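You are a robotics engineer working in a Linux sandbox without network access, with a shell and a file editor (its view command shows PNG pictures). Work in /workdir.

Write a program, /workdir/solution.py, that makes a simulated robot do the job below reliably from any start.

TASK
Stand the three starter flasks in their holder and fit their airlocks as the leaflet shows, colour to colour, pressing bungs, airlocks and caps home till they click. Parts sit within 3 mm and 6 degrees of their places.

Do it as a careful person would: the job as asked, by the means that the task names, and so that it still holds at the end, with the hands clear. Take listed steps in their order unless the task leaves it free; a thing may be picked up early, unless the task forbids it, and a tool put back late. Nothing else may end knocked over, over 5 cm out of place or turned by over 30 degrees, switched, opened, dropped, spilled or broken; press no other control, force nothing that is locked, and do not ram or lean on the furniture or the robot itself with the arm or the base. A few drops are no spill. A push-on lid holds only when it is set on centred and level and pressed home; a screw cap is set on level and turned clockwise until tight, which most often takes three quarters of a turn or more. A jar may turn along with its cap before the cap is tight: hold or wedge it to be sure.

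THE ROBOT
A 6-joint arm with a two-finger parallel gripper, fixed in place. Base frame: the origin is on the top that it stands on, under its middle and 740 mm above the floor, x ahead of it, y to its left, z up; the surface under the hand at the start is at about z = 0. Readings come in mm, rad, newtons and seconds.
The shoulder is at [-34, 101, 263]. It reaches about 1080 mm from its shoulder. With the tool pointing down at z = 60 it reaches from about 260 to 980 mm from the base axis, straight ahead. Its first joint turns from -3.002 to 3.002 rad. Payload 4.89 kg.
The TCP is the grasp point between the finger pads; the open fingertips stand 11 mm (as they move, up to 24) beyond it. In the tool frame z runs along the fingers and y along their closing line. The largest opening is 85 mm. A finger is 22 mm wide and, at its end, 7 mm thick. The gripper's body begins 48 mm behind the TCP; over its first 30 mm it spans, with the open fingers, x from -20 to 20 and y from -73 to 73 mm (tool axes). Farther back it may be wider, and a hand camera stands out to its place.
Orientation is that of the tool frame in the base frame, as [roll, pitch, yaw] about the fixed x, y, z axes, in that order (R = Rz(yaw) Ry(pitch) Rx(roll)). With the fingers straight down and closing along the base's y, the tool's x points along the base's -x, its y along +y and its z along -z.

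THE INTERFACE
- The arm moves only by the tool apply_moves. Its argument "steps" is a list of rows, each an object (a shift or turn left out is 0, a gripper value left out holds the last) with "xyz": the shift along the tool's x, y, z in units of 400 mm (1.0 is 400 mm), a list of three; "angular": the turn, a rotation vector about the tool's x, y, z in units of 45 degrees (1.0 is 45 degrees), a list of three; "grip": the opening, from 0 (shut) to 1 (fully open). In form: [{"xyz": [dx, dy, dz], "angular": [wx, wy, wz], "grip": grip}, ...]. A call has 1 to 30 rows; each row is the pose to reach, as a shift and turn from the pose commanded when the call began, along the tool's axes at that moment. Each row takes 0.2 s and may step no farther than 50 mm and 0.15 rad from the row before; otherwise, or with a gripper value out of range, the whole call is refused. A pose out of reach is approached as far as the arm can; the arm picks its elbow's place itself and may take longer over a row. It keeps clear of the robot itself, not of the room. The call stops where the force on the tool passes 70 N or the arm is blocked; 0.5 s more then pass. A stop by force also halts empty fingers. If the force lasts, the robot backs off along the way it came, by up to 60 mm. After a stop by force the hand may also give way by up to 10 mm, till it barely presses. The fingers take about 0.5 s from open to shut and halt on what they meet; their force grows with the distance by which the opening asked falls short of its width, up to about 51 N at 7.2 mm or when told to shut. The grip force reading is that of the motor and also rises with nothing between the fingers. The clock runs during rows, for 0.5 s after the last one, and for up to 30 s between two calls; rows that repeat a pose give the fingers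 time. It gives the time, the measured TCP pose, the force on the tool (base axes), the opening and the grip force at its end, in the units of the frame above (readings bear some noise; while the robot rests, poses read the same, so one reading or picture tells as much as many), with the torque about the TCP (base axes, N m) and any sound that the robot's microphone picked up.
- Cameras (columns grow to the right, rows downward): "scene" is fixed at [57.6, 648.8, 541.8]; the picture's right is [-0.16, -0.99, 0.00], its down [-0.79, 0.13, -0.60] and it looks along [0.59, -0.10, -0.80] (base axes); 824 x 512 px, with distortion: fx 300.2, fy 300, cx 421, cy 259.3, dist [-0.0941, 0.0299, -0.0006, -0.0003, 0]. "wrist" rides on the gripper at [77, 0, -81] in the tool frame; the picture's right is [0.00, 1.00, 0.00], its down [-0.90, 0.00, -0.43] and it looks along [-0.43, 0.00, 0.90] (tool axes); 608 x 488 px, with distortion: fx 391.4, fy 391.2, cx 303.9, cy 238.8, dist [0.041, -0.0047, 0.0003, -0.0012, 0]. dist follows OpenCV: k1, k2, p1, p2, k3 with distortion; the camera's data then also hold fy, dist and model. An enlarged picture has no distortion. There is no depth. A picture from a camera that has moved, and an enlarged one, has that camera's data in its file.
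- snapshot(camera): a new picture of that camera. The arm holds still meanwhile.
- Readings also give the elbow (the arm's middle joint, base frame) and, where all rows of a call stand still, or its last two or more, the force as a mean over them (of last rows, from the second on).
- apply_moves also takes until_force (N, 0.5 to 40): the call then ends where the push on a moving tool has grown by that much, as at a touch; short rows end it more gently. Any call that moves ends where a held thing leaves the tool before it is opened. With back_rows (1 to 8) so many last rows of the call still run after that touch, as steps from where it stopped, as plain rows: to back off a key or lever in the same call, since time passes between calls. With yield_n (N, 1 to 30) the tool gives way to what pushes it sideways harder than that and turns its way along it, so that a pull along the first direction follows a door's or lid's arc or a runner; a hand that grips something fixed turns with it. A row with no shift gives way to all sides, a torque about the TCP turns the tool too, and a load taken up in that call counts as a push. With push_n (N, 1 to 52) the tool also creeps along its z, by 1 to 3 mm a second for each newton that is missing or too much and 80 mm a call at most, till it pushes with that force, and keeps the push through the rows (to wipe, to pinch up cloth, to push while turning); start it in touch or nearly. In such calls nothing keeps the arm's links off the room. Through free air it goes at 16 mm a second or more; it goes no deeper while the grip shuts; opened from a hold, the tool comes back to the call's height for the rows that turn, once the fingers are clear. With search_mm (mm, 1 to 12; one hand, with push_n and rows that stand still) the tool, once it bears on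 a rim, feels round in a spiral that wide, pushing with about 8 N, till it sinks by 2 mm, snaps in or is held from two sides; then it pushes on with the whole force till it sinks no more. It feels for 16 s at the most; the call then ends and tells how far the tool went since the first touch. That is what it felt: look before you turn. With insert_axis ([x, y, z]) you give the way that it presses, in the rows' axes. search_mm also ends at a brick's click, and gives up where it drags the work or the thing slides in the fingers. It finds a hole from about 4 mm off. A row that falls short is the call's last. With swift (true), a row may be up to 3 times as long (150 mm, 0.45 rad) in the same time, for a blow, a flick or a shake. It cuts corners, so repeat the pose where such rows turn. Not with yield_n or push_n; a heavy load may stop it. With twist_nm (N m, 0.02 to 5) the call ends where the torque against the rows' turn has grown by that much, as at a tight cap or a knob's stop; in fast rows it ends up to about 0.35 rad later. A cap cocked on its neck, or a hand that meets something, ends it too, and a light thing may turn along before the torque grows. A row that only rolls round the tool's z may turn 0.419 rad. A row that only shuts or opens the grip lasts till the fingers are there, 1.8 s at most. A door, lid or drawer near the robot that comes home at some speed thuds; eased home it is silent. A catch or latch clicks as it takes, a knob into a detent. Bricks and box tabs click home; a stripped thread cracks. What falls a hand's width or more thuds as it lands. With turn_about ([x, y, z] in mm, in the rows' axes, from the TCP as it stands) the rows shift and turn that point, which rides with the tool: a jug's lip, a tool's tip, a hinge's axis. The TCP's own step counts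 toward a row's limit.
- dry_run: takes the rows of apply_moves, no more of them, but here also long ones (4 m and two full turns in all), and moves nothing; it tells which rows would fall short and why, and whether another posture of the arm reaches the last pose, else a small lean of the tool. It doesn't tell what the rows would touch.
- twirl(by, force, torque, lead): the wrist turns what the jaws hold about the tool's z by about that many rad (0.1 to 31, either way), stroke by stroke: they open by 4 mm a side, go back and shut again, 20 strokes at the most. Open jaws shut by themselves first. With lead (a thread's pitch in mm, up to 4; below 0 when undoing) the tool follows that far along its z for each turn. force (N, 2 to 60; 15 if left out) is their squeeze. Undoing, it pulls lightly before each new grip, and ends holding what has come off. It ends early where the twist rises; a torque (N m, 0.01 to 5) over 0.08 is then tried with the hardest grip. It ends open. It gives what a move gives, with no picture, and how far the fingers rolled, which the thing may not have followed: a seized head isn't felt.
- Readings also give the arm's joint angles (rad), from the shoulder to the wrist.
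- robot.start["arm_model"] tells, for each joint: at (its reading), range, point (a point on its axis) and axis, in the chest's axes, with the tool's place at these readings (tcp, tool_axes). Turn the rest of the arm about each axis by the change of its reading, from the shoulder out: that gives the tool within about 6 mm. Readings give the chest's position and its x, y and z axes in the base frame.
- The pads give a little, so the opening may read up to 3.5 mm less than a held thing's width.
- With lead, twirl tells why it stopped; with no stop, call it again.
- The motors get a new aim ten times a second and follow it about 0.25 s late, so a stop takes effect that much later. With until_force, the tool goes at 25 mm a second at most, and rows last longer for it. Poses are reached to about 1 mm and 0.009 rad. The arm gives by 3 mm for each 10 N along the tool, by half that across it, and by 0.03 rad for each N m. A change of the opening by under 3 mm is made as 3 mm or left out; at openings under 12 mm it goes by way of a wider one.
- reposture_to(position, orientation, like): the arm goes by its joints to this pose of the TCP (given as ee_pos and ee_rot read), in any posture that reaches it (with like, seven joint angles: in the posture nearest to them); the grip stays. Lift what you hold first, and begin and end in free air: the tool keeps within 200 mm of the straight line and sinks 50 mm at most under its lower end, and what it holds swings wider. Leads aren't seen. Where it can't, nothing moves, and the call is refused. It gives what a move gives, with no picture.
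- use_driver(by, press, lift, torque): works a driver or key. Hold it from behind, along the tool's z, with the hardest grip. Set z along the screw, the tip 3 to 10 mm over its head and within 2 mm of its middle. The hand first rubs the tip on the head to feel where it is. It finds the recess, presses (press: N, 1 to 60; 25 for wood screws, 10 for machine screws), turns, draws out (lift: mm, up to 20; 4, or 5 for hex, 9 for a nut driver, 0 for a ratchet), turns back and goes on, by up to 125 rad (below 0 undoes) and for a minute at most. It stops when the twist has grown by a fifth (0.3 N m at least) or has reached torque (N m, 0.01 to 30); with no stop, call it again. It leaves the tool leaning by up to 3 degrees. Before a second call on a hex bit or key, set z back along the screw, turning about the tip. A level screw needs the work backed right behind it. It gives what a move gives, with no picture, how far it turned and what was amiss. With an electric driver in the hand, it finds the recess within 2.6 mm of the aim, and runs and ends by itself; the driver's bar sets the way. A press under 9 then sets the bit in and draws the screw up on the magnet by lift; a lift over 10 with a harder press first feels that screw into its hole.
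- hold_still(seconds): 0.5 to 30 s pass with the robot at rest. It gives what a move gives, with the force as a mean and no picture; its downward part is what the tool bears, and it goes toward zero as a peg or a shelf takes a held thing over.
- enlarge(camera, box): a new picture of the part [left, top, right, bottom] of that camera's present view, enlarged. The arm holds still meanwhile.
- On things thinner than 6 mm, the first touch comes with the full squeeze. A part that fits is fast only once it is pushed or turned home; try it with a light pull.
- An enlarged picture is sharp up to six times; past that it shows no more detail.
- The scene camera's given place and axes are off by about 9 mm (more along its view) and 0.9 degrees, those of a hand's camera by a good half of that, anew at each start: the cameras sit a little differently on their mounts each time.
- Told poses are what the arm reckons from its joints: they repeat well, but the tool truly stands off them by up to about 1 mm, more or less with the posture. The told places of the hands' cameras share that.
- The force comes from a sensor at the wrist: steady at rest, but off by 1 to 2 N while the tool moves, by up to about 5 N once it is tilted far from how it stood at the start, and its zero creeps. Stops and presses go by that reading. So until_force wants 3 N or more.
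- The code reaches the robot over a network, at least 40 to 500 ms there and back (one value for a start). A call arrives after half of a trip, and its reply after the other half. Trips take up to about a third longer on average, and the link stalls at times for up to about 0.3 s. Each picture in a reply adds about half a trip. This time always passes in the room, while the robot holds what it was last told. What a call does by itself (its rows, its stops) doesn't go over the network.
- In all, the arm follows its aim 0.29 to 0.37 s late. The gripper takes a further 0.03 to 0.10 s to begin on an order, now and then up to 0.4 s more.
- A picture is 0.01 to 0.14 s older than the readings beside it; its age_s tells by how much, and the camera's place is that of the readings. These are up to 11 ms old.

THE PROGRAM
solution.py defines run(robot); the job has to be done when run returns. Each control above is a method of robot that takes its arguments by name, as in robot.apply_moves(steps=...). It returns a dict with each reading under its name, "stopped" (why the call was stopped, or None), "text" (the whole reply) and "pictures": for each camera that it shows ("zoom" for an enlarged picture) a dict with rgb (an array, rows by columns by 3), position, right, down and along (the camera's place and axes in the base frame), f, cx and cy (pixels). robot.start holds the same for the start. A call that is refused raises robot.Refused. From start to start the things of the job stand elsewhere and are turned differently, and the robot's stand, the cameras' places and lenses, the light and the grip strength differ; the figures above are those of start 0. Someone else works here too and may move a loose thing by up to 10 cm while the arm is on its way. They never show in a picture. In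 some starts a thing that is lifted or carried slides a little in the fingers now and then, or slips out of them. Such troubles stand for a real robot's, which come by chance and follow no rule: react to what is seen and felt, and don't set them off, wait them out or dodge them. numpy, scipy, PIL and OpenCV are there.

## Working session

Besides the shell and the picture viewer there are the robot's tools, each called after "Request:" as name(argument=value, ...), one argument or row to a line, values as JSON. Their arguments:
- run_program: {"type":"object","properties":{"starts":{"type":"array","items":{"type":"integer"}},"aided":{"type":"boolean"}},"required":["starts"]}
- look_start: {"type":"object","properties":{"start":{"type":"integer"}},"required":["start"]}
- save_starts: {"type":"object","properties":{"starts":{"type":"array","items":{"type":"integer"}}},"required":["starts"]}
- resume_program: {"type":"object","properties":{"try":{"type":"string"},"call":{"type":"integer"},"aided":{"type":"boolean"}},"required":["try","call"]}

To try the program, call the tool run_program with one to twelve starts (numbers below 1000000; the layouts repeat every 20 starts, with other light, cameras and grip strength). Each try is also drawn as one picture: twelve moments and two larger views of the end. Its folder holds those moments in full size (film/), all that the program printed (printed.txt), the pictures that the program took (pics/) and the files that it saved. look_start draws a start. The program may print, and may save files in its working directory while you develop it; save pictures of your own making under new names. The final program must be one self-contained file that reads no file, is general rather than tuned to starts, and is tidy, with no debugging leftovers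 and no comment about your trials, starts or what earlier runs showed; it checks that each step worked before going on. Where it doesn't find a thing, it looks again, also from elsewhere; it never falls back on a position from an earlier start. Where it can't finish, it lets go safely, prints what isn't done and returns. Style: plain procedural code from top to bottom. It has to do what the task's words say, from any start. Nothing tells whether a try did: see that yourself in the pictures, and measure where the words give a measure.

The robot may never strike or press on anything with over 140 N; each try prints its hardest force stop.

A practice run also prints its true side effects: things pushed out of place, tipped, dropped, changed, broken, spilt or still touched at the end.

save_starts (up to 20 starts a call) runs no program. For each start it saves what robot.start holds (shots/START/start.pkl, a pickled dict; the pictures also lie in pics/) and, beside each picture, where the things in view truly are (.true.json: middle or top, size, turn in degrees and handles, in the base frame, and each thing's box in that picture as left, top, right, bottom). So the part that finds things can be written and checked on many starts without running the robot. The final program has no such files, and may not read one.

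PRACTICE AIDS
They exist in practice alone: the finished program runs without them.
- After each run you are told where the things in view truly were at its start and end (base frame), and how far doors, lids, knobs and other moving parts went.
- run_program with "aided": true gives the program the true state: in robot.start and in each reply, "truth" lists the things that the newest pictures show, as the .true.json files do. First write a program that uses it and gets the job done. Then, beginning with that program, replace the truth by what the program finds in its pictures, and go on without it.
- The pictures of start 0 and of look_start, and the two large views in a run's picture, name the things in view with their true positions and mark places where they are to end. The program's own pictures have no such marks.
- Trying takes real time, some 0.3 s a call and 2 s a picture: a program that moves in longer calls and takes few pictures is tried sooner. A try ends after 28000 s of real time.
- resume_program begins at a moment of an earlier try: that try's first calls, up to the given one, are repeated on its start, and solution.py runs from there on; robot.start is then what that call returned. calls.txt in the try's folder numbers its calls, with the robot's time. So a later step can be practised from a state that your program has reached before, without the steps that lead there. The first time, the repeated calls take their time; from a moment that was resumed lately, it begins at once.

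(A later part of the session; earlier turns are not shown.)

```bash
cd /workdir; cat dev/p1_geometry.py dev/p2_motion.py
```

```text
"""Stand three flasks in their holder, then fit bungs, airlocks, bells and caps, colour to colour.

Lengths are in mm, angles in rad, forces in N. A thing is a dict with its kind, its colour and its
pose: "o" is the middle of its lower end and "R" its axes, of which z runs up through it.
"""
import types

import cv2
import numpy as np
from scipy.sparse.csgraph import dijkstra
from scipy.spatial.transform import Rotation

S = types.SimpleNamespace()  # what is known of the robot and the bench
UP = np.array([0.0, 0.0, 1.0])
COLOURS = ("red", "yellow", "blue")


class Trouble(Exception):
    """A step did not work."""


# ---------------------------------------------------------------- shapes of the things

# Each part is a stack of cones: (lower height, its radius, upper height, its radius, how it looks).
CONES = {
    "flask": [(0, 36, 10, 42.5, "glass"), (10, 42.5, 59.5, 29.45, "glass"), (59.5, 29.45, 81.6, 22.95, "colour"),
              (81.6, 22.95, 103, 17, "glass"), (103, 17, 140, 18.5, "glass")],
    "bung": [(0, 12.3, 6.8, 14.55, "colour"), (6.8, 14.55, 21, 14.55, "colour"), (21, 19.5, 31, 19.5, "colour"),
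             (31, 19.5, 32, 18.5, "colour")],
    "airlock": [(0, 3.45, 8, 4.65, "grey"), (8, 4.65, 28, 4.65, "grey"), (28, 9.6, 35, 17, "grey"),
                (35, 17.65, 48.8, 17.65, "colour"), (48.8, 17.05, 94, 17.05, "grey")],
    "bell": [(0, 11, 40, 11, "grey"), (40, 11, 42, 9, "grey")],
    "cap": [(0, 20.2, 11, 20.2, "colour"), (11, 20.2, 12, 19.2, "colour")],
}
# The outline that the hand keeps clear of: (heights, radii).
OUTLINE = {
    "flask": ((0, 8, 14, 103, 140), (36, 42.5, 42.5, 19, 19)),
    "bung": ((0, 18, 32), (14, 19.5, 19.5)),
    "airlock": ((0, 25, 33, 94), (4.5, 5, 17, 17)),
    "bell": ((0, 42), (11, 11)),
    "cap": ((0, 12), (20.2, 20.2)),
}
PITCH, POCKET_FLOOR, HOLDER_TOP = 108.0, 6.0, 22.0
STAND_SIZE = np.array([184.0, 56.0, 36.0])
LEAFLET_WIDTH, LEAFLET_LENGTH, LEAFLET_LEAN = 420.0, 297.0, 0.47
# The holder's x runs from red to blue and its y toward the wall. The arm stays short of the wall
# and above the gear that stands at both ends of the bench: boxes as (low corner, high corner).
WALL = 440.0
BENCH_GEAR = [((420, -20, 0), (640, 440, 110)), ((640, -20, 0), (1300, 440, 275)),
              ((-1100, -360, 0), (-600, 0, 250))]
UNSEEN = [((-420, -350, 0), (520, 440, 150)), ((-340, 240, 0), (300, 440, 275))]  # until it has been looked at
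WORK_AREA = ((-470.0, -350.0), (520.0, 420.0))


def unit(v):
    return v / np.linalg.norm(v, axis=-1, keepdims=True)


def turn(rotation_vector):
    return Rotation.from_rotvec(rotation_vector).as_matrix()


def turn_vector(R):
    return Rotation.from_matrix(R).as_rotvec()


def angle_between(a, b):
    return np.arccos(np.clip(np.sum(unit(a) * unit(b), -1), -1, 1))


def align(a, b):
    """The smallest turn that takes direction a to direction b."""
    normal = np.cross(a, b)
    if np.linalg.norm(normal) < 1e-9:
        normal = np.cross(a, [0.6, 0.48, 0.64])
    return turn(unit(normal) * angle_between(a, b))


def level(yaw):
    return np.array([np.cos(yaw), np.sin(yaw), 0.0])


def new_thing(kind, colour, o, R):
    return {"kind": kind, "colour": colour, "o": np.array(o, float), "R": R, "state": "loose"}


def known_things():
    """All things whose place is known, but for the bells that are inside their airlocks."""
    return [S.holder] + S.fixtures + [part for part in S.parts if part["state"] != "lost"
                                      and (part["kind"], part["state"]) != ("bell", "fitted")]


def name_of(thing):
    return "bell" if thing["kind"] == "bell" else f"{thing['colour']} {thing['kind']}"


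def axis_of(thing):
    return thing["R"][:, 2]


def length_of(thing):
    return OUTLINE[thing["kind"]][0][-1]


def on_axis(thing, height):
    return thing["o"] + height * axis_of(thing)


def middle_of(thing):
    return on_axis(thing, length_of(thing) / 2)


def to_world(thing, points):
    return thing["o"] + np.asarray(points, float) @ thing["R"].T


def to_local(thing, points):
    return (points - thing["o"]) @ thing["R"]


def circle(radius, height, count):
    a = np.arange(count) * 2 * np.pi / count
    return np.stack([radius * np.cos(a), radius * np.sin(a), np.full(count, float(height))], 1)


def pocket_x(colour):
    return (COLOURS.index(colour) - 1) * PITCH


def box_distance(points, low, high):
    d = np.maximum(np.asarray(low) - points, points - np.asarray(high))
    return np.linalg.norm(np.maximum(d, 0), axis=-1) + np.minimum(d.max(-1), 0)


def distance_to(thing, points):
    """About how far the points lie outside a thing."""
    p = to_local(thing, points)
    if thing["kind"] == "holder":
        block = box_distance(p, (-163, -69, -20), (163, 55, HOLDER_TOP))
        brackets = box_distance(p, (-185, -20, -20), (185, 20, 12))
        across = np.hypot(p[..., 0] - PITCH * np.clip(np.round(p[..., 0] / PITCH), -1, 1), p[..., 1])
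        return np.maximum(np.minimum(block, brackets), np.minimum(41 - across, p[..., 2] - POCKET_FLOOR))
    if thing["kind"] == "stand":
        return box_distance(p, STAND_SIZE * (-0.5, -0.5, -1), STAND_SIZE * (0.5, 0.5, 1))
    if thing["kind"] == "leaflet":
        block = box_distance(p, (-LEAFLET_WIDTH / 2 - 4, -6, -20), (LEAFLET_WIDTH / 2 + 4, 200, 270))
        return np.maximum(block, p[..., 2] * np.sin(LEAFLET_LEAN) - p[..., 1] * np.cos(LEAFLET_LEAN) - 6)
    heights, radii = OUTLINE[thing["kind"]]
    out = np.hypot(p[..., 0], p[..., 1]) - np.interp(p[..., 2], heights, radii)
    beyond = np.maximum(-p[..., 2], p[..., 2] - heights[-1])
    return np.hypot(np.maximum(out, 0), np.maximum(beyond, 0)) + np.minimum(np.maximum(out, beyond), 0)


def skin(thing):
    """Points on a part's surface, in its own axes."""
    heights, radii = OUTLINE[thing["kind"]]
    levels = np.union1d(heights, np.arange(0, heights[-1], 24))
    return np.vstack([circle(np.interp(h, heights, radii), h, 12) for h in levels])


# ---------------------------------------------------------------- the arm

SHOULDER = np.array([60.0, 0.0, 263.0])
UPPER_ARM, FOREARM, SIDE_OFFSET, WRIST_OFFSET, TOOL_LENGTH = 425.0, 392.0, 134.0, 100.0, 242.0
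JOINT_LOW = np.array([-2.9, -1.6, 0.16, -1.1, 0.35, -2.98])
JOINT_HIGH = np.array([2.9, 1.9, 2.8, 4.7, 2.79, 2.98])
# Balls that cover the links: (along the upper arm, along the forearm, sideways, along the wrist, radius).
ARM_BALLS = np.array(
    [(x, 0, 138, 0, 56) for x in range(85, 426, 68)]
    + [(425, 0, n, 0, 58) for n in (50, 95)]
    + [(425, x, 7, 0, 46) for x in range(0, 393, 49)]
    + [(425, 392, n, 0, 44) for n in (50, 95)]
    + [(425, 392, 134, u, 44) for u in (20, 60, 100)], float)


def arm_axes(q):
    """For rows of joint angles: the directions of the links, the TCP and the tool's axes."""
    base, shoulder, elbow, pitch, swing, roll = (q[:, i:i + 1] for i in range(6))
    ahead = np.hstack([np.cos(base), np.sin(base), 0 * base])
    side = np.cross(UP, ahead)
    upper = np.sin(shoulder) * ahead + np.cos(shoulder) * UP
    fore = np.sin(shoulder + elbow) * ahead + np.cos(shoulder + elbow) * UP
    wrist = np.cos(shoulder + elbow - pitch) * ahead - np.sin(shoulder + elbow - pitch) * UP
    z = np.cos(swing) * side + np.sin(swing) * np.cross(side, wrist)
    x = -wrist * np.cos(roll) - np.cross(z, wrist) * np.sin(roll)
    p = SHOULDER + UPPER_ARM * upper + FOREARM * fore + SIDE_OFFSET * side + WRIST_OFFSET * wrist + TOOL_LENGTH * z
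    return np.stack([upper, fore, side, wrist], 1), p, np.stack([x, np.cross(z, x), z], -1)


def joints_for(p, R):
    """Joint angles for rows of tool poses, with the elbow up; NaN where a pose is out of reach."""
    x, z = R[..., 0], R[..., 2]
    w = p - TOOL_LENGTH * z - SHOULDER
    with np.errstate(invalid="ignore"):
        base = np.arctan2(w[..., 1], w[..., 0]) - np.arcsin(SIDE_OFFSET / np.hypot(w[..., 0], w[..., 1]))
        ahead = np.stack([np.cos(base), np.sin(base), 0 * base], -1)
        dip = np.arctan2(-np.sum(z * ahead, -1), -z[..., 2])
        wrist = np.cos(dip)[..., None] * ahead - np.sin(dip)[..., None] * UP
        out, up = np.sum((w - WRIST_OFFSET * wrist) * ahead, -1), (w - WRIST_OFFSET * wrist)[..., 2]
        elbow = np.arccos((out ** 2 + up ** 2 - UPPER_ARM ** 2 - FOREARM ** 2) / (2 * UPPER_ARM * FOREARM))
        shoulder = np.arctan2(out, up) - np.arctan2(FOREARM * np.sin(elbow), UPPER_ARM + FOREARM * np.cos(elbow))
        swing = np.arccos(np.sum(z * np.cross(UP, ahead), -1))
    roll = np.arctan2(np.sum(np.cross(x, wrist) * z, -1), -np.sum(wrist * x, -1))
    q = np.stack([base, shoulder, elbow, shoulder + elbow - dip, swing, roll], -1)
    centre = (JOINT_LOW + JOINT_HIGH) / 2
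    return (q - centre + np.pi) % (2 * np.pi) - np.pi + centre


def in_range(q):
    return np.all((q >= JOINT_LOW) & (q <= JOINT_HIGH), -1)


def fingertip(opening):
    """How far the fingertips stand beyond the TCP."""
    return np.interp(opening, (0, 20, 30, 41, 60, 85), (23.7, 24, 23.3, 22.2, 18.6, 11))


def hand_balls(opening):
    """Balls that cover the hand, as (x, y, z, radius) in the tool's axes; the 24 of the fingers come first."""
    y, z = opening / 2, fingertip(opening)
    fingers = [(x * (11 - r), side * (y + r), z - back, r) for side in (-1, 1) for x in (-1, 0, 1)
               for back, r in ((3, 3.2), (9, 5.6), (19, 6.8), (31, 7))]
    links = [(x, side * (y + out), z - back, r) for side in (-1, 1) for x in (-7, 7)
             for out, back, r in ((11, 42, 11), (19, 54, 13))]
    knuckles = [(x, side * 44, depth, 19) for side in (-1, 1) for x in (-4, 4) for depth in (-62, -92)]
    body = [(0, 0, -72, 26), (0, 0, -105, 41), (0, 0, -140, 43), (0, 0, -175, 44), (0, 0, -215, 44),
            (82, 0, -92, 28), (50, 0, -110, 24), (-36, 0, -88, 22), (-36, 0, -104, 22)]
    return np.array(fingers + links + knuckles + body, float)


def clearance(q, opening, held=None, touching=()):
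    """For rows of joint angles: how far the fingers and their load stay from all that they aren't meant to be
    touching, and how far the rest of the arm stays from everything."""
    links, p, R = arm_axes(q)
    hand = hand_balls(opening)
    fine = 24
    if held is not None:
        points = to_world(held, skin(held))
        hand = np.vstack([np.c_[points, np.zeros(len(points))], hand])
        fine += len(points)
    hand_points = p[:, None] + hand[:, :3] @ R.transpose(0, 2, 1)
    arm_points = SHOULDER + ARM_BALLS[:, :4] @ links
    points = np.concatenate([hand_points, arm_points], 1)
    radii = np.r_[hand[:, 3], ARM_BALLS[:, 4]]

    # Gaps count several times over where the hand has to come close: to the table, and to what it handles.
    bench = to_local(S.holder, points)
    d = points[..., 2] - radii
    d[:, :fine] = 4 * d[:, :fine] + 2
    d = np.minimum(d, WALL - bench[..., 1] - radii)
    for low, high in S.keep_out:
        d = np.minimum(d, box_distance(bench, low, high) - radii)
    d = np.minimum(d, box_distance(points, (-135, -215, -20), (155, 147, 102)) - radii)  # the robot's foot
    d = np.minimum(d, np.hypot(points[..., 0] + 90, points[..., 1] + 170) - 35 - radii)  # and its mast
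    for thing in known_things():
        if thing is not S.held:
            handled = any(thing is other for other in touching)
            near = points[..., 2] - radii < (330 if thing["kind"] == "leaflet" else thing["o"][2] + 200)
            near[:, :fine] &= not handled
            gaps = distance_to(thing, points[near]) - radii[np.nonzero(near)[1]]
            d[near] = np.minimum(d[near], gaps * (3 if handled and thing["kind"] in CONES else 1))

    own = np.r_[:fine:5, fine:len(hand)]
    gaps = np.linalg.norm(hand_points[:, own, None] - arm_points[:, None, :16], axis=-1)
    gaps = (gaps - hand[own, 3, None] - ARM_BALLS[:16, 4]).min((1, 2))
    pedestal = (np.hypot(hand_points[..., 0] - SHOULDER[0], hand_points[..., 1]) - 75 - hand[:, 3]).min(1)
    return d[:, :fine].min(1), np.minimum.reduce([d[:, fine:].min(1), gaps - 6, pedestal])


# ---------------------------------------------------------------- moving

ROW_MM, ROW_RAD = 47.0, 0.14
JOINT_LEVER = np.array([800.0, 700.0, 520.0, 330.0, 330.0, 260.0])
TRAVEL_MARGIN = 18.0


def set_pose(p, R):
    S.p, S.R = p, R
    if S.held is not None:
        S.held["o"], S.held["R"] = p + R @ S.grasp["o"], R @ S.grasp["R"]


def note(reply):
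    """Keep a reply's readings."""
    S.reply = reply
    set_pose(np.array(reply["ee_pos"], float), Rotation.from_euler("xyz", reply["ee_rot"]).as_matrix())
    S.force = np.array(reply["wrist_force"], float)
    S.width = reply["grip_width"]
    S.clicked = S.clicked or any(sound in str(reply.get("heard")) for sound in ("snap", "click"))


def send(poses, **options):
    """Take the tool through the poses; False if it was stopped or fell short."""
    for first in range(0, len(poses), 30):
        batch = poses[first:first + 30]
        rows = [{"xyz": (S.aim_R.T @ (p - S.aim_p) / 400).tolist(),
                 "angular": (turn_vector(S.aim_R.T @ R) / (np.pi / 4)).tolist(),
                 "grip": S.opening / 85} for p, R in batch]
        note(S.robot.apply_moves(steps=rows, **options))
        S.aim_p, S.aim_R = batch[-1]
        if S.reply["stopped"] or "out of reach" in S.reply["text"]:
            S.aim_p, S.aim_R = S.p, S.R
            return False
    return True


def straight(p0, R0, p1, R1, step):
    """Poses along a straight line, without its first."""
    twist = turn_vector(R1 @ R0.T)
    count = int(max(1, np.ceil(np.linalg.norm(p1 - p0) / step), np.ceil(np.linalg.norm(twist) / ROW_RAD)))
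    return [(p0 + s * (p1 - p0), turn(s * twist) @ R0) for s in np.arange(1, count + 1) / count]


def slide(p, R=None, step=25.0, **options):
    """Take the tool's aim straight to a pose."""
    return send(straight(S.aim_p, S.aim_R, p, S.aim_R if R is None else R, step), **options)


def steer(p, R, **options):
    """Take the tool itself straight to a pose, allowing for how far it now stands off its aim."""
    return slide(p + S.aim_p - S.p, R @ S.R.T @ S.aim_R, **options)


def set_opening(opening):
    S.opening = float(np.clip(opening, 0, 85))
    send([(S.aim_p, S.aim_R)])


def travel_slack(q):
    """For rows of joint angles, by how much three needs of free travel are exceeded: to keep clear of things, to
    pass over the loose ones wherever they may have been moved, and to keep a held flask upright."""
    fingers, rest = clearance(q, max(S.width, S.opening), S.grasp)
    _, p, R = arm_axes(q)
    points = hand_balls(S.width)[:, :3] if S.held is None else to_world(S.grasp, skin(S.grasp))
    flasks_about = S.held is None and any(part["kind"] == "flask" and part["state"] != "fitted" for part in S.parts)
    height = p[:, 2] + (R[:, 2] @ points.T).min(1) - (145 if flasks_about else 50)
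    upright = 0 * height
    if S.held is not None and S.held["kind"] == "flask":
        upright = 200 * (0.2 - angle_between(R @ axis_of(S.grasp), UP))
    return np.stack([np.minimum(fingers, rest + 4) - TRAVEL_MARGIN, height, upright], 1)


def way_stations(ends, spread, count):
    """Postures to travel by: above and inside both ends, or else scattered between them."""
    if count:
        share = S.random.uniform(-0.1, 1.1, (count, 1))
        q = ends[0] + share * (ends[1] - ends[0]) + spread * S.random.normal(size=(count, 6))
        _, p, R = arm_axes(np.clip(q, JOINT_LOW, JOINT_HIGH))
        p[:, 2] = S.random.uniform(min(arm_axes(ends)[1][:, 2]), 480, count)
        if S.held is not None and S.held["kind"] == "flask":
            R = np.array([align(r @ axis_of(S.grasp), UP) @ r for r in R])
    else:
        _, p, R = arm_axes(ends)
        moves = [(up, inward) for up in (0, 35, 80, 140, 220) for inward in (0, 110, 240) if up or inward]
        p = np.vstack([p + up * UP - inward * unit((p - SHOULDER) * (1, 1, 0)) for up, inward in moves])
        R = np.vstack([R] * len(moves))
    q = joints_for(p, R)
    q = q[in_range(q)]
    return q[travel_slack(q).min(1) >= 0] if len(q) else q


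def find_route(start, goal):
    """Postures that lead clear of everything from start to goal, or None."""
    nodes = ends = np.array([start, goal])
    at_ends = travel_slack(ends) - (1, 3, 3)
    checked = {}

    def is_free(a, b):
        q = np.linspace(nodes[a], nodes[b], int(np.linalg.norm((nodes[a] - nodes[b]) * JOINT_LEVER) / 20) + 3)
        from_ends = np.linalg.norm((q[:, None] - ends) * JOINT_LEVER, axis=-1)
        needed = (at_ends + from_ends[..., None] * (0.08, 0.3, 0.1)).min(1)
        return np.all(travel_slack(q) >= np.minimum(needed, 0))

    for spread, count in ((0, 0), (0.25, 60), (0.5, 120), (0.9, 200)):
        nodes = np.vstack([nodes, way_stations(ends, spread, count)])
        cost = np.linalg.norm((nodes[:, None] - nodes) * JOINT_LEVER, axis=-1) + 60
        for (a, b), free in checked.items():
            if not free:
                cost[a, b] = cost[b, a] = 0
        for _ in range(150):
            before = dijkstra(cost, indices=0, return_predecessors=True)[1]
            if before[1] < 0:
                break
            path = [1]
            while path[0] != 0:
                path.insert(0, before[path[0]])
            for a, b in zip(path, path[1:]):
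                if (a, b) not in checked:
                    checked[a, b] = is_free(a, b)
                if not checked[a, b]:
                    cost[a, b] = cost[b, a] = 0
                    break
            else:
                return nodes[path]
    return None


def travel(p, R):
    """Take the tool to a pose in free air, round whatever is in the way."""
    route = find_route(joints_for(S.aim_p, S.aim_R), joints_for(p, R))
    if route is None:
        raise Trouble("no free way for the arm")
    poses = []
    for a, b in zip(route, route[1:]):
        _, points, axes = arm_axes(np.linspace(a, b, 41))
        shifts = np.linalg.norm(np.diff(points, axis=0), axis=1) / ROW_MM
        turns = np.linalg.norm(turn_vector(axes[1:] @ axes[:-1].transpose(0, 2, 1)), axis=1) / ROW_RAD
        effort = np.r_[0, np.cumsum(np.maximum(shifts, turns) + 1e-6)]
        shares = np.interp(np.linspace(0, effort[-1], int(effort[-1] * 1.02) + 2)[1:], effort, np.linspace(0, 1, 41))
        _, points, axes = arm_axes(a + shares[:, None] * (b - a))
        poses += list(zip(points, axes)) + [(points[-1], axes[-1])]
    if not send(poses[:-1]):
        raise Trouble(f"the arm was stopped on its way ({S.reply['stopped'] or 'out of reach'})")
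    if np.linalg.norm(S.p - S.aim_p) > 5 or np.linalg.norm(turn_vector(S.R @ S.aim_R.T)) > 0.03:
        S.aim_p, S.aim_R = S.p, S.R


def viewpoint(target, distance, away_from=()):
    """A tool pose that shows the target to the hand's camera, from steeply above and not from the given directions."""
    tilts, bearings, rolls = np.meshgrid(np.radians([4, 14, 24, 34, 44, 54]), np.arange(12) * np.pi / 6,
                                         np.arange(12) * np.pi / 6)
    tilts, bearings, rolls = tilts.ravel(), bearings.ravel(), rolls.ravel()
    outward = np.stack([np.sin(tilts) * np.cos(bearings), np.sin(tilts) * np.sin(bearings), np.cos(tilts)], 1)
    right = unit(np.cross(outward, np.stack([np.cos(rolls), np.sin(rolls), 0 * rolls], 1)))
    R = np.stack([right, np.cross(-outward, right), -outward], -1) @ turn([-0.1, 0, 0]) @ S.camera_axes
    p = target + distance * outward - R @ S.camera_place
    q = joints_for(p, R)
    cost = np.linalg.norm((q - joints_for(S.aim_p, S.aim_R)) * JOINT_LEVER, axis=1) + 900 * tilts
    for direction in away_from:
        cost += 3000 * np.maximum(0.55 - angle_between(outward, direction), 0)
    order = [i for i in np.argsort(cost) if in_range(q[i])]
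    for i in order[:300]:
        sight = target + np.arange(70, distance, 15)[:, None] * outward[i]
        blocked = any(distance_to(thing, sight).min() < 12 < distance_to(thing, target)
                      for thing in known_things() if thing is not S.held)
        if not blocked and np.all(travel_slack(q[i:i + 1]) >= (8, 0, 0)):
            return p[i], R[i]
    raise Trouble("no place to look from")
```

```bash
cd /workdir; cat dev/p3_vision.py
```

```text
# ---------------------------------------------------------------- pictures

# How a face looks. The first four are told by their colour; "glass" may look like anything.
LOOKS = ("red", "yellow", "blue", "grey", "bare", "glass", "hidden")
GREY, BARE, GLASS, HIDDEN = range(3, 7)
TABLE_CHROMA = np.array([0.27, 0.30])


def prepare(raw, on_hand):
    """A picture without distortion, with its camera's data."""
    lens = np.array([[raw["f"], 0, raw["cx"]], [0, raw.get("fy", raw["f"]), raw["cy"]], [0, 0, 1]], float)
    size = raw["rgb"].shape[1::-1]
    u, v = cv2.initUndistortRectifyMap(lens, np.array(raw.get("dist", [0] * 5), float), None, lens, size, cv2.CV_32F)
    left, _, right = np.linalg.svd(np.array([raw["right"], raw["down"], raw["along"]], float))
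    axes, place = left @ right, np.array(raw["position"], float)
    tool = axes.T @ S.camera_axes
    return {"rgb": cv2.remap(raw["rgb"].astype(np.float32), u, v, cv2.INTER_CUBIC, None, cv2.BORDER_REPLICATE),
            "outside": (u < 1) | (v < 1) | (u > size[0] - 2) | (v > size[1] - 2),
            "f": lens.diagonal()[:2], "centre": lens[:2, 2], "place": place, "axes": axes,
            "hand": (place - tool @ S.camera_place, tool, S.width) if on_hand else None}


def chroma(pic):
    rgb = np.log(np.maximum(cv2.GaussianBlur(pic["rgb"], (0, 0), 0.7), 0) + 4)
    return rgb[..., :2] - rgb[..., 1:]


def classify(pic, cast):
    """Add, for each look, a map from 0 to 1 of where the picture shows it."""
    u, v = np.moveaxis(chroma(pic) - cast, -1, 0)
    light = cv2.GaussianBlur(pic["rgb"].max(-1), (0, 0), 0.7)
    lit = (light - 28) / 16
    margins = [np.minimum.reduce([(u - v - 0.3) / 0.2, (u - 0.35) / 0.2, lit]),
               np.minimum.reduce([(v - u - 0.3) / 0.2, (0.33 + 0.06 * v - u) / 0.08, lit]),
               np.minimum.reduce([(-u - v - 0.33) / 0.14, lit]),
               np.minimum.reduce([(0.35 - u - v) / 0.14, (0.11 + u + v) / 0.1, (0.2 - abs(u - v)) / 0.1, (light - 55) / 25])]
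    pic["maps"] = np.stack([np.clip(m + 0.5, 0, 1) for m in margins], -1).astype(np.float32)
    pic["light"] = light
    return pic


def take_picture():
    """A new picture from the hand; its camera's pose also tells the tool's pose more finely than the readings."""
    pic = prepare(S.robot.snapshot(camera="wrist")["pictures"]["wrist"], True)
    set_pose(*pic["hand"][:2])
    return classify(pic, S.cast)


def camera(pic):
    """The place of a picture's camera, and its right, down and along as rows."""
    if pic["hand"] is None:
        return pic["place"], pic["axes"]
    return pic["place"] + S.mount[:3] @ pic["axes"], turn(S.mount[3:]).T @ pic["axes"]


def pixels(pic, seen):
    """Where points that are given in the camera's axes show in the picture."""
    return pic["centre"] + pic["f"] * seen[..., :2] / np.maximum(seen[..., 2:], 8)


def project(pic, points):
    place, axes = camera(pic)
    return pixels(pic, (points - place) @ axes.T)


def at_height(pic, pixel, z):
    """The point at height z that shows at a pixel."""
    place, axes = camera(pic)
    ray = np.r_[(pixel - pic["centre"]) / pic["f"], 1] @ axes
    return place + ray * (z - place[2]) / min(ray[2], -1e-3)


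def sample(image, points, outside=0):
    points = points.astype(np.float32)
    return cv2.remap(image, points[..., 0], points[..., 1], cv2.INTER_LINEAR, None, cv2.BORDER_CONSTANT, outside)


def corners(low, high):
    return np.array([(x, y, z) for x in (low[0], high[0]) for y in (low[1], high[1]) for z in (low[2], high[2])], float)


def faces_of(thing):
    """The convex pieces of a thing as (points in its own axes, look)."""
    key = thing["kind"], thing["colour"]
    if key not in S.faces:
        if thing["kind"] == "holder":
            faces = [(circle(29.4, POCKET_FLOOR + 0.2, 48) + (pocket_x(c), 0, 0), c) for c in COLOURS]
            faces += [(corners((-36, -67, HOLDER_TOP), (36, -49, HOLDER_TOP)) + (pocket_x(c), 0, 0), c) for c in COLOURS]
            faces += [(corners((164, -17, 0), (188, 17, 8)) * (side, 1, 1), "glass") for side in (-1, 1)]
        elif thing["kind"] == "stand":
            faces = [(corners(STAND_SIZE * (-0.5, -0.5, 0), STAND_SIZE * (0.5, 0.5, 1)), "bare")]
        elif thing["kind"] == "leaflet":
            sheet = corners((-LEAFLET_WIDTH / 2, 0, 0), (LEAFLET_WIDTH / 2, 0, LEAFLET_LENGTH))
            faces = [(sheet @ turn([-LEAFLET_LEAN, 0, 0]).T, "grey")]
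        else:
            faces = [(np.vstack([circle(r0, h0, 40), circle(r1, h1, 40)]), thing["colour"] if look == "colour" else look)
                     for h0, r0, h1, r1, look in CONES[thing["kind"]]]
        S.faces[key] = [(points, LOOKS.index(look)) for points, look in faces]
    return S.faces[key]


def fill(image, outline, value):
    cv2.fillConvexPoly(image, np.round(np.clip(outline, -2e4, 2e4) * 16).astype(np.int32), value, cv2.LINE_8, 4)


def hull_order(points):
    return cv2.convexHull(points.astype(np.float32), returnPoints=False)[:, 0]


def hand_mask(pic):
    """Where a picture shows nothing, or the robot's own fingers."""
    mask = pic["outside"].astype(np.uint8)
    if pic["hand"] is not None:
        p, R, width = pic["hand"]
        y, z, slack = width / 2, fingertip(width), S.mount_slack
        pad = np.vstack([corners((-11 - slack, y - slack, z - 39), (11 + slack, y + 7 + slack, z + slack / 2)),
                         corners((-8 - slack, y, z - 39), (8 + slack, y + 14 + slack, z - 10))])
        link = np.vstack([corners((-12 - slack, y + 4, z - 42), (12 + slack, y + 15 + slack, z - 34)),
                          corners((-15 - slack, y + 10, z - 58), (15 + slack, y + 30 + slack, z - 46)),
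                          corners((-19 - slack, y / 2 + 4, -56), (19 + slack, y / 2 + 20, -50))])
        for piece in (pad, link):
            for side in (-1, 1):
                outline = project(pic, p + (piece * (1, side, 1)) @ R.T)
                fill(mask, outline[hull_order(outline)], 1)
    return mask > 0


def outlines(pic, things):
    """The things' faces in a picture, farthest first, as (thing, look, outline in pixels, outline in space)."""
    place, axes = camera(pic)
    size = np.array(pic["outside"].shape[::-1])
    found = []
    for thing in things:
        squash = min(S.width / 39, 1) if thing is S.held and thing["kind"] == "bung" else 1
        for points, look in faces_of(thing):
            points = to_world(thing, points * (1, squash, 1))
            seen = (points - place) @ axes.T
            flat = pixels(pic, seen)
            if seen[:, 2].max() > 20 and np.all(flat.max(0) > 0) and np.all(flat.min(0) < size):
                order = hull_order(flat)
                depth = np.linalg.norm(points.mean(0) - place) + 1e4 * (thing["kind"] not in CONES)
                found.append((depth, thing, look, flat[order], points[order]))
    return [face[1:] for face in sorted(found, key=lambda face: -face[0])]


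def draw(pic, things):
    """The picture as it is expected: the number of the face at each pixel, the faces, and each number's look."""
    faces = outlines(pic, things)
    numbers = np.zeros(pic["outside"].shape, np.uint8)
    for number, (_, _, outline, _) in enumerate(faces, 1):
        fill(numbers, outline, number)
    numbers[hand_mask(pic)] = len(faces) + 1
    return numbers, faces, np.array([BARE] + [face[1] for face in faces] + [HIDDEN])


# ---------------------------------------------------------------- measuring by edges

def find_edges(pic, drawing, things, reach):
    """Points on the things' expected edges, the edges' normals, and how far out along these they really show."""
    numbers, faces, looks = drawing
    ours = np.array([False] + [any(face[0] is thing for thing in things) for face in faces] + [False])

    def number_at(points):
        return cv2.remap(numbers, points[None].astype(np.float32), None, cv2.INTER_NEAREST, None,
                         cv2.BORDER_CONSTANT, len(faces) + 1)[0]

    found = []
    for number in np.flatnonzero(ours):
        _, look, outline, points = faces[number - 1]
        sides = np.roll(outline, -1, 0) - outline
        ends = np.cumsum(np.linalg.norm(sides, axis=1))
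        if ends[-1] < 8:
            continue
        steps = np.arange(0.5, ends[-1], max(2.5, ends[-1] / 150))
        side = np.searchsorted(ends, steps)
        share = (ends[side] - steps) / np.linalg.norm(sides[side], axis=1)
        points = share[:, None] * points[side] + (1 - share[:, None]) * np.roll(points, -1, 0)[side]
        flat, normal = project(pic, points), unit(sides[side] @ [[0, -1], [1, 0]])
        beyond = number_at(flat + 2.2 * normal)
        keep = (number_at(flat - 0.8 * normal) == number) & (looks[beyond] != look)
        keep &= (look < BARE) | (ours[beyond] & (looks[beyond] < BARE))
        for distance in (2.2, 3 + reach, -3 - reach):
            keep &= looks[number_at(flat + distance * normal)] != HIDDEN
        found.append((points[keep], normal[keep], np.full(keep.sum(), look), looks[beyond][keep]))
    if sum(len(face[0]) for face in found) < 6:
        return np.zeros((0, 3)), np.zeros((0, 2)), np.zeros(0)
    points, normal, inner, outer = (np.concatenate(column) for column in zip(*found))

    sign = (inner[:, None] == np.arange(4)).astype(float) - (outer[:, None] == np.arange(4))
    return locate_edges(pic, pic["maps"], sign, points, normal, reach)


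def finger_edges(pic, reach):
    """The same for the far sides and the ends of the finger pads."""
    p, R, width = pic["hand"]
    y, z = width / 2, fingertip(width)
    points, normals = [], []
    for side in (-1, 1):
        middle = project(pic, p + R @ (0, side * y, z - 15))
        for a, b in (((-11, side * y, z - 30), (-11, side * y, z - 7)), ((-5, side * y, z), (5, side * y, z))):
            points.append(p + np.linspace(a, b, 10) @ R.T)
            first, last = project(pic, points[-1][[0, -1]])
            normal = unit((last - first) @ [[0, -1], [1, 0]])
            normals += [normal * np.sign(normal @ (first - middle))] * 10
    dark = np.clip(3 - 4 * pic["light"] / np.median(pic["light"]), 0, 1)
    return locate_edges(pic, dark, np.ones((40, 1)), np.vstack(points), np.array(normals), reach)


def locate_edges(pic, maps, sign, points, normal, reach):
    """Search along each normal for the step down in a signed sum of maps."""
    flat = project(pic, points)
    along = np.arange(-reach - 3, reach + 3.1, 0.5)
    profile = sample(maps, flat[:, None] + along[:, None] * normal[:, None]).reshape(len(flat), len(along), -1)
    total = np.cumsum(np.sum(profile * sign[:, None], -1), 1)
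    step = (2 * total[:, 6:-6] - total[:, :-12] - total[:, 12:]) / 6
    best = np.argmax(step * (1 - 0.3 * (along[6:-6] / reach) ** 2), 1)
    offset = along[6:-6][best] + 0.25

    # The edge lies where the colour is half way between those on its two sides.
    rgb = sample(pic["rgb"], flat[:, None] + (offset[:, None] + np.arange(-3, 3.1, 0.5))[..., None] * normal[:, None])
    inside, outside = rgb[:, :3].mean(1, keepdims=True), rgb[:, -3:].mean(1, keepdims=True)
    mix = np.sum((rgb - outside) * (inside - outside), -1) / (np.sum((inside - outside) ** 2, -1) + 1)
    fine = 0.5 * np.clip(mix[:, 2:-2], -0.2, 1.2).sum(1) - 2.25
    keep = step[np.arange(len(best)), best] > 0.35
    return points[keep], normal[keep], (offset + np.clip(fine, -1.5, 1.5))[keep]


def freedom(things, pivot, frame, shifts, turns):
    """Things that move as one: by about these shifts along a frame's axes, and these turns about them at a pivot."""
    return {"things": things, "pivot": np.array(pivot, float), "frame": frame,
            "spread": np.r_[np.broadcast_to(shifts, 3), np.broadcast_to(turns, 3)] + 1e-6}


def adjust(pics, groups, reaches=(10, 5, 3, 2), calibrate=False):
    """Move the groups, and the camera on its mount if asked, till their edges fit; gives each one's fitting points."""
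    spread = np.concatenate([group["spread"] for group in groups] + [calibrate * np.repeat([5, 0.012], 3) + 1e-6])
    moved = np.r_[np.zeros(6 * len(groups)), calibrate * S.mount]
    others = [thing for thing in known_things() if not any(thing is t for g in groups for t in g["things"])]
    fitting = np.zeros(len(groups), int)
    for reach in reaches:
        rows, offsets, weights, owners = [], [], [], []
        for pic in pics:
            place, axes = camera(pic)
            drawing = draw(pic, others + [thing for group in groups for thing in group["things"]])
            edges = [find_edges(pic, drawing, group["things"], reach) for group in groups]
            for i, (points, normal, offset) in enumerate(edges + ([finger_edges(pic, 2 * reach)] if calibrate else [])):
                seen = (points - place) @ axes.T
                normal = normal * pic["f"] / seen[:, 2:]
                slope = np.c_[normal, -np.sum(normal * seen[:, :2], 1) / seen[:, 2]]
                row = np.zeros((len(points), len(spread)))
                if i < len(groups):
                    lever, frame = points - groups[i]["pivot"], groups[i]["frame"]
                    row[:, 6 * i:6 * i + 6] = np.c_[slope @ axes @ frame, np.cross(lever, slope @ axes) @ frame]
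                row[:, -6:] = -np.c_[slope, np.cross(seen, slope)]
                rows.append(row * spread)
                offsets.append(offset)
                weights.append(np.full(len(points), 4 / (1 + len(points) / 40)))
                owners.append(np.full(len(points), i))
        rows, offsets, weights, owners = (np.concatenate(column) for column in (rows, offsets, weights, owners))
        misfit = 0 * offsets
        for tolerance in np.geomspace(reach, max(0.7, reach / 5), 6):
            weighted = rows.T * weights / (1 + (misfit / tolerance) ** 2) ** 2
            step = np.linalg.solve(weighted @ rows + np.eye(len(spread)), weighted @ offsets - moved / spread)
            misfit = offsets - rows @ step
        step *= spread
        moved += step
        for i, group in enumerate(groups):
            shift, twist = group["frame"] @ step[6 * i:6 * i + 3], turn(group["frame"] @ step[6 * i + 3:6 * i + 6])
            for thing in group["things"]:
                thing["o"] = group["pivot"] + shift + twist @ (thing["o"] - group["pivot"])
                thing["R"] = twist @ thing["R"]
            group["pivot"] = group["pivot"] + shift
            fitting[i] = np.sum(abs(misfit[owners == i]) < 1.2)
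        if calibrate:
            S.mount = moved[-6:].copy()
    return fitting


# ---------------------------------------------------------------- finding things

def top_view(pics, images, grid):
    """The mean of the pictures' images at the points of a grid in space; 0 where none of them sees."""
    total, count = 0, 0
    for pic, image in zip(pics, images):
        flat = project(pic, grid)
        seen = 1 - sample(hand_mask(pic).astype(np.float32), flat, 1)[..., None]
        total, count = total + seen * sample(image, flat).reshape(*grid.shape[:2], -1), count + seen
    return (total / np.maximum(count, 1)).astype(np.float32)


def best_match(view, grid, pattern, radius, yaws):
    """The place and turn at which a pattern fits all layers of a top view best, and how well."""
    cell = np.linalg.norm(grid[1, 0] - grid[0, 0])
    x, y = np.mgrid[-int(radius / cell):int(radius / cell) + 1, -int(radius / cell):int(radius / cell) + 1] * cell
    best = (-np.inf,)
    for yaw in yaws:
        weights = pattern(x * np.cos(yaw) + y * np.sin(yaw), y * np.cos(yaw) - x * np.sin(yaw))
        fits = [cv2.filter2D(view[..., i], -1, w.astype(np.float32), borderType=cv2.BORDER_CONSTANT)
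                for i, w in enumerate(weights)]
        fit = np.prod(np.maximum(fits, 0.02), 0) ** (1 / len(fits))
        if fit.max() > best[0]:
            best = fit.max(), grid[np.unravel_index(fit.argmax(), fit.shape)] * (1, 1, 0), yaw
    return best


def share(region):
    return region / max(region.sum(), 1)


def holder_pattern(x, y):
    weights = []
    for colour in COLOURS:
        radius, along = np.hypot(x - pocket_x(colour), y), abs(x - pocket_x(colour))
        label = (along < 36) & (abs(y + 58) < 9)
        around = ((radius > 35) & (radius < 44)) | ((along < 50) & (abs(y + 79) < 6)) | ((abs(along - 50) < 7) & (abs(y + 58) < 9))
        weights.append((share(radius < 29) + share(label) - 2 * share(around)) / 2)
    return weights


def grid_of(low, high, z, cell):
    x, y = np.mgrid[low[0]:high[0]:cell, low[1]:high[1]:cell]
    return np.stack([x, y, 0 * x + z], -1)


def find_holder(pics, low=(-500, -1100), high=(1150, 1100), cell=6.0):
    grid = grid_of(low, high, 13, cell)
    tints = [np.clip(chroma(pic) @ [[1, -1.6, -0.9], [-1, 1, -0.9]] + (0, 0.1, 0), 0, 1) for pic in pics]
    view = top_view(pics, [tint.astype(np.float32) for tint in tints], grid)
    fit, place, yaw = best_match(view, grid, holder_pattern, 180, np.radians(np.arange(0, 360, 3)))
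    return fit, new_thing("holder", None, place, turn(yaw * UP))


def stand_pattern(x, y):
    holes = [np.hypot(x - place, y) for place in (-66, 0, 66)]
    body, around = (abs(x) < 90) & (abs(y) < 26), (abs(x) < 105) & (abs(y) < 41)
    return [share((r > 8) & (r < 14)) - share(r < 4.5) for r in holes] + [2 * share(body) - 2 * share(around & ~body)]


def leaflet_pattern(x, y):
    sheet = (abs(x) < LEAFLET_WIDTH / 2) & (y > 0) & (y < 45)
    before = (abs(x) < LEAFLET_WIDTH / 2) & (y < 0) & (y > -25)
    beside = (abs(abs(x) - LEAFLET_WIDTH / 2 - 20) < 20) & (y > 0) & (y < 45)
    return [share(sheet) - 0.7 * share(before) - 0.3 * share(beside)]


def find_fixtures(pics):
    """Find the leaflet and the airlock stand, which the hand has to keep clear of."""
    yaw = np.arctan2(S.holder["R"][1, 0], S.holder["R"][0, 0])
    wood = [np.clip(np.log((pic["light"] + 1) / cv2.blur(pic["light"] + 1, (99, 99))), -0.7, 0.3)
            * (1 - pic["maps"].max(-1)) for pic in pics]
    searches = [("leaflet", 3, 5.0, [pic["maps"][..., GREY] for pic in pics], leaflet_pattern, 260, range(-30, 31, 2)),
                ("stand", STAND_SIZE[2], 2.5, [np.dstack([light] * 4) for light in wood], stand_pattern, 115, range(-90, 90, 3))]
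    S.fixtures = []
    for kind, z, cell, images, pattern, radius, turns in searches:
        grid = to_world(S.holder, grid_of(*WORK_AREA, z, cell))
        fit, place, angle = best_match(top_view(pics, images, grid), grid, pattern, radius, np.radians(turns))
        if fit > 0.2:
            S.fixtures.append(new_thing(kind, None, place, turn((yaw + angle) * UP)))
            if kind == "leaflet":
                adjust(pics, [on_table(S.fixtures[-1])], (14, 8, 4))


def on_table(thing, shift=12):
    return freedom([thing], thing["o"], np.eye(3), (shift, shift, 0), (0, 0, 0.1 * (thing["kind"] not in CONES)))


def at_rest(thing):
    """The ways in which a loose part may stand off its present pose."""
    axis = axis_of(thing)
    if abs(axis[2]) > 0.95 and thing["kind"] == "airlock":
        return freedom([thing], middle_of(thing), np.eye(3), (12, 12, 3), (0.08, 0.08, 0))
    if abs(axis[2]) > 0.95:
        return on_table(thing)
    along = unit(axis * (1, 1, 0))
    tipped = thing["kind"] == "airlock" and not thing.get("flat")
    return freedom([thing], middle_of(thing), np.stack([along, np.cross(UP, along), UP], 1),
                   (12, 12, 6 * tipped), (0, 0.25 * tipped, 0.25))


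def backdrop(pic, thing):
    """For each look: where a picture speaks for or against a thing, where else it shows the look, and what is open."""
    numbers, faces, looks = draw(pic, [other for other in known_things() if other is not thing])
    covering = np.array([False] + [face[0]["kind"] in CONES for face in faces] + [True])[numbers]
    layers = {}
    for look in {look for _, look in faces_of(thing) if look < BARE}:
        taken = cv2.dilate((covering | (looks[numbers] == look) | (looks[numbers] == GLASS)).astype(np.uint8),
                           np.ones((3, 3))) > 0
        shown = pic["maps"][..., look]
        lettering = cv2.dilate(pic["maps"][..., GREY], np.ones((2, 2))) if thing["kind"] == "flask" else 0
        against = np.where(covering, 0, np.maximum(1 - shown - lettering, 0))
        layers[look] = np.dstack([np.where(taken, 0, shown), against]).astype(np.float32)
    return layers


def match(pic, layers, thing, search):
    """How like a thing the picture is at the best shift within a search range, how much of it shows, and that shift."""
    faces = outlines(pic, [thing])
    if not faces:
        return 0, 0, np.zeros(2)
    every = np.vstack([face[2] for face in faces])
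    low, high = np.floor(every.min(0)) - 10, np.ceil(every.max(0)) + 10
    if max(high - low) > 700:
        return 0, 0, np.zeros(2)
    expected = np.full((high - low).astype(int)[::-1], BARE, np.uint8)
    for _, look, outline, _ in faces:
        fill(expected, outline - low, look)
    move = np.array([[1, 0, search - low[0]], [0, 1, search - low[1]]], float)
    fits, amounts = [], []
    for look, layer in layers.items():
        region = (expected == look).astype(np.uint8)
        rim = (cv2.dilate(region, np.ones((9, 9))) > cv2.dilate(region, np.ones((3, 3)))) & (expected != GLASS)
        patch = cv2.warpAffine(layer, move, tuple((high - low).astype(int) + 2 * search), flags=cv2.INTER_NEAREST)
        pro, contra, stray = (cv2.matchTemplate(patch[..., i], share(part).astype(np.float32), cv2.TM_CCORR)
                              for i, part in ((0, region), (1, region), (0, rim)))
        amounts.append(pro + contra)
        fits.append((pro - contra) / np.maximum(pro + contra, 0.4) - stray)
    fit = np.mean(fits, 0)
    at = np.unravel_index(fit.argmax(), fit.shape)
    return fit[at], np.mean(amounts, 0)[at], np.array(at[::-1]) - search


def hole_mismatch(pic, thing):
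    """1 where a bung's top shows no hole or a cap's top shows one, else 0."""
    top = length_of(thing)
    if thing["kind"] not in ("bung", "cap") or angle_between(camera(pic)[0] - thing["o"], axis_of(thing)) > 0.9:
        return 0
    inner, outer = (sample(pic["light"], project(pic, to_world(thing, circle(r, top - 1, 12)))[None]) for r in (2.5, 12))
    return float((np.percentile(inner, 30) < 0.72 * np.median(outer)) != (thing["kind"] == "bung"))


def likeness(pics, thing, backdrops=None):
    """How like a thing at its pose the pictures are, from -1 to 1, and how many full views of it they amount to."""
    total, amount = 0, 0
    for pic, layers in zip(pics, backdrops or [backdrop(pic, thing) for pic in pics]):
        fit, shown, _ = match(pic, layers, thing, 2)
        total, amount = total + shown * (fit - 0.5 * hole_mismatch(pic, thing)), amount + shown
    return total / max(amount, 0.3), amount


def resting_poses(kind, place, fallen):
    """The ways in which a part may rest near a place: (its axis, the height of its lower end's middle)."""
    grounds = [0, POCKET_FLOOR + 2, HOLDER_TOP] if distance_to(S.holder, place * (1, 1, 0)) < 25 else [0]
    rises, height = {"flask": (-0.18, 43.6), "bung": (0.33, 11.3), "airlock": (0, 17), "bell": (0, 11), "cap": (0, 20.2)}[kind]
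    lying = [(np.cos(rises) * level(yaw) + np.sin(rises) * UP, height) for yaw in np.arange(24) * np.pi / 12]
    if kind == "airlock":
        poses = lying + [(-UP, 94)] * fallen
        if any(thing["kind"] == "stand" and distance_to(thing, place) < 25 for thing in S.fixtures):
            poses.append((UP, 8))
    else:
        poses = [(UP, 0)] + (lying + [(-UP, 32)] * (kind == "bung")) * fallen
    return [(axis, z + ground) for axis, z in poses for ground in (grounds if fallen or kind == "airlock" else [0])]


def find_part(pics, thing, near=None, fallen=False):
    """Look for a part in the pictures, everywhere or near a place; True if it was found, and then it has its pose."""
    kind = thing["kind"]
    mark = {"flask": 69, "bung": 24, "airlock": 42, "bell": 24, "cap": 8}[kind]  # the height of its coloured middle
    look = GREY if kind == "bell" else LOOKS.index(thing["colour"])
    backdrops = [backdrop(pic, thing) for pic in pics]
    guesses = []
    for pic, layers in zip(pics, backdrops):
        blobs = cv2.morphologyEx((layers[look][..., 0] > 0.5).astype(np.uint8), cv2.MORPH_OPEN, np.ones((2, 2)))
        _, _, stats, centres = cv2.connectedComponentsWithStats(cv2.dilate(blobs, np.ones((3, 3))))
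        for (_, _, width, height, area), centre in zip(stats[1:], centres[1:]):
            place = at_height(pic, centre, mark if kind == "flask" else 20)
            scale = pic["f"][0] / np.linalg.norm(place - camera(pic)[0])
            bench = to_local(S.holder, place)[:2]
            if not 120 < area / scale ** 2 < 15000 or np.any(bench < WORK_AREA[0]) or np.any(bench > WORK_AREA[1]):
                continue
            if near is not None and np.linalg.norm((place - near)[:2]) > 190:
                continue
            found = []
            for axis, z in resting_poses(kind, place, fallen):
                guess = dict(thing, R=align(UP, axis), flat=False)
                guess["o"] = at_height(pic, centre, z + mark * axis[2]) - mark * axis
                search = int(max(width, height) / 2 + (20 if kind == "flask" else 4) * scale)
                fit, _, shift = match(pic, layers, guess, min(search, 90))
                guess["o"] = at_height(pic, centre + shift, z + mark * axis[2]) - mark * axis
                found.append((fit - 0.5 * hole_mismatch(pic, guess), guess))
            guesses += [g for g in sorted(found, key=lambda g: -g[0])[:3] if g[0] > 0.05]
    guesses = [guess for _, guess in sorted(guesses, key=lambda g: -g[0])[:24]]
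    guesses.sort(key=lambda guess: -weigh(*likeness(pics, guess, backdrops)))
    best, before = (0.25, None), dict(thing)
    for guess in guesses[:3]:
        thing.update(guess)
        adjust(pics, [at_rest(thing)], (8, 4, 2))
        best = max(best, (weigh(*likeness(pics, thing, backdrops)), dict(thing)), key=lambda b: b[0])
    thing.update(best[1] or before)
    if best[1] is not None:
        thing["state"] = "loose"
        level_out(pics, thing)
    return best[1] is not None


def weigh(fit, amount):
    return fit * amount / (amount + 0.3)


def level_out(pics, thing):
    """An airlock that all but lies flat on the table does lie flat."""
    if thing["kind"] == "airlock" and abs(axis_of(thing)[2]) < 0.1 and on_axis(thing, 64)[2] < 19.5:
        middle, axis = on_axis(thing, 64), unit(axis_of(thing) * (1, 1, 0))
        thing.update(o=np.r_[middle[:2], 17] - 64 * axis, R=align(UP, axis), flat=True)
        adjust(pics, [at_rest(thing)], (3, 2))
```

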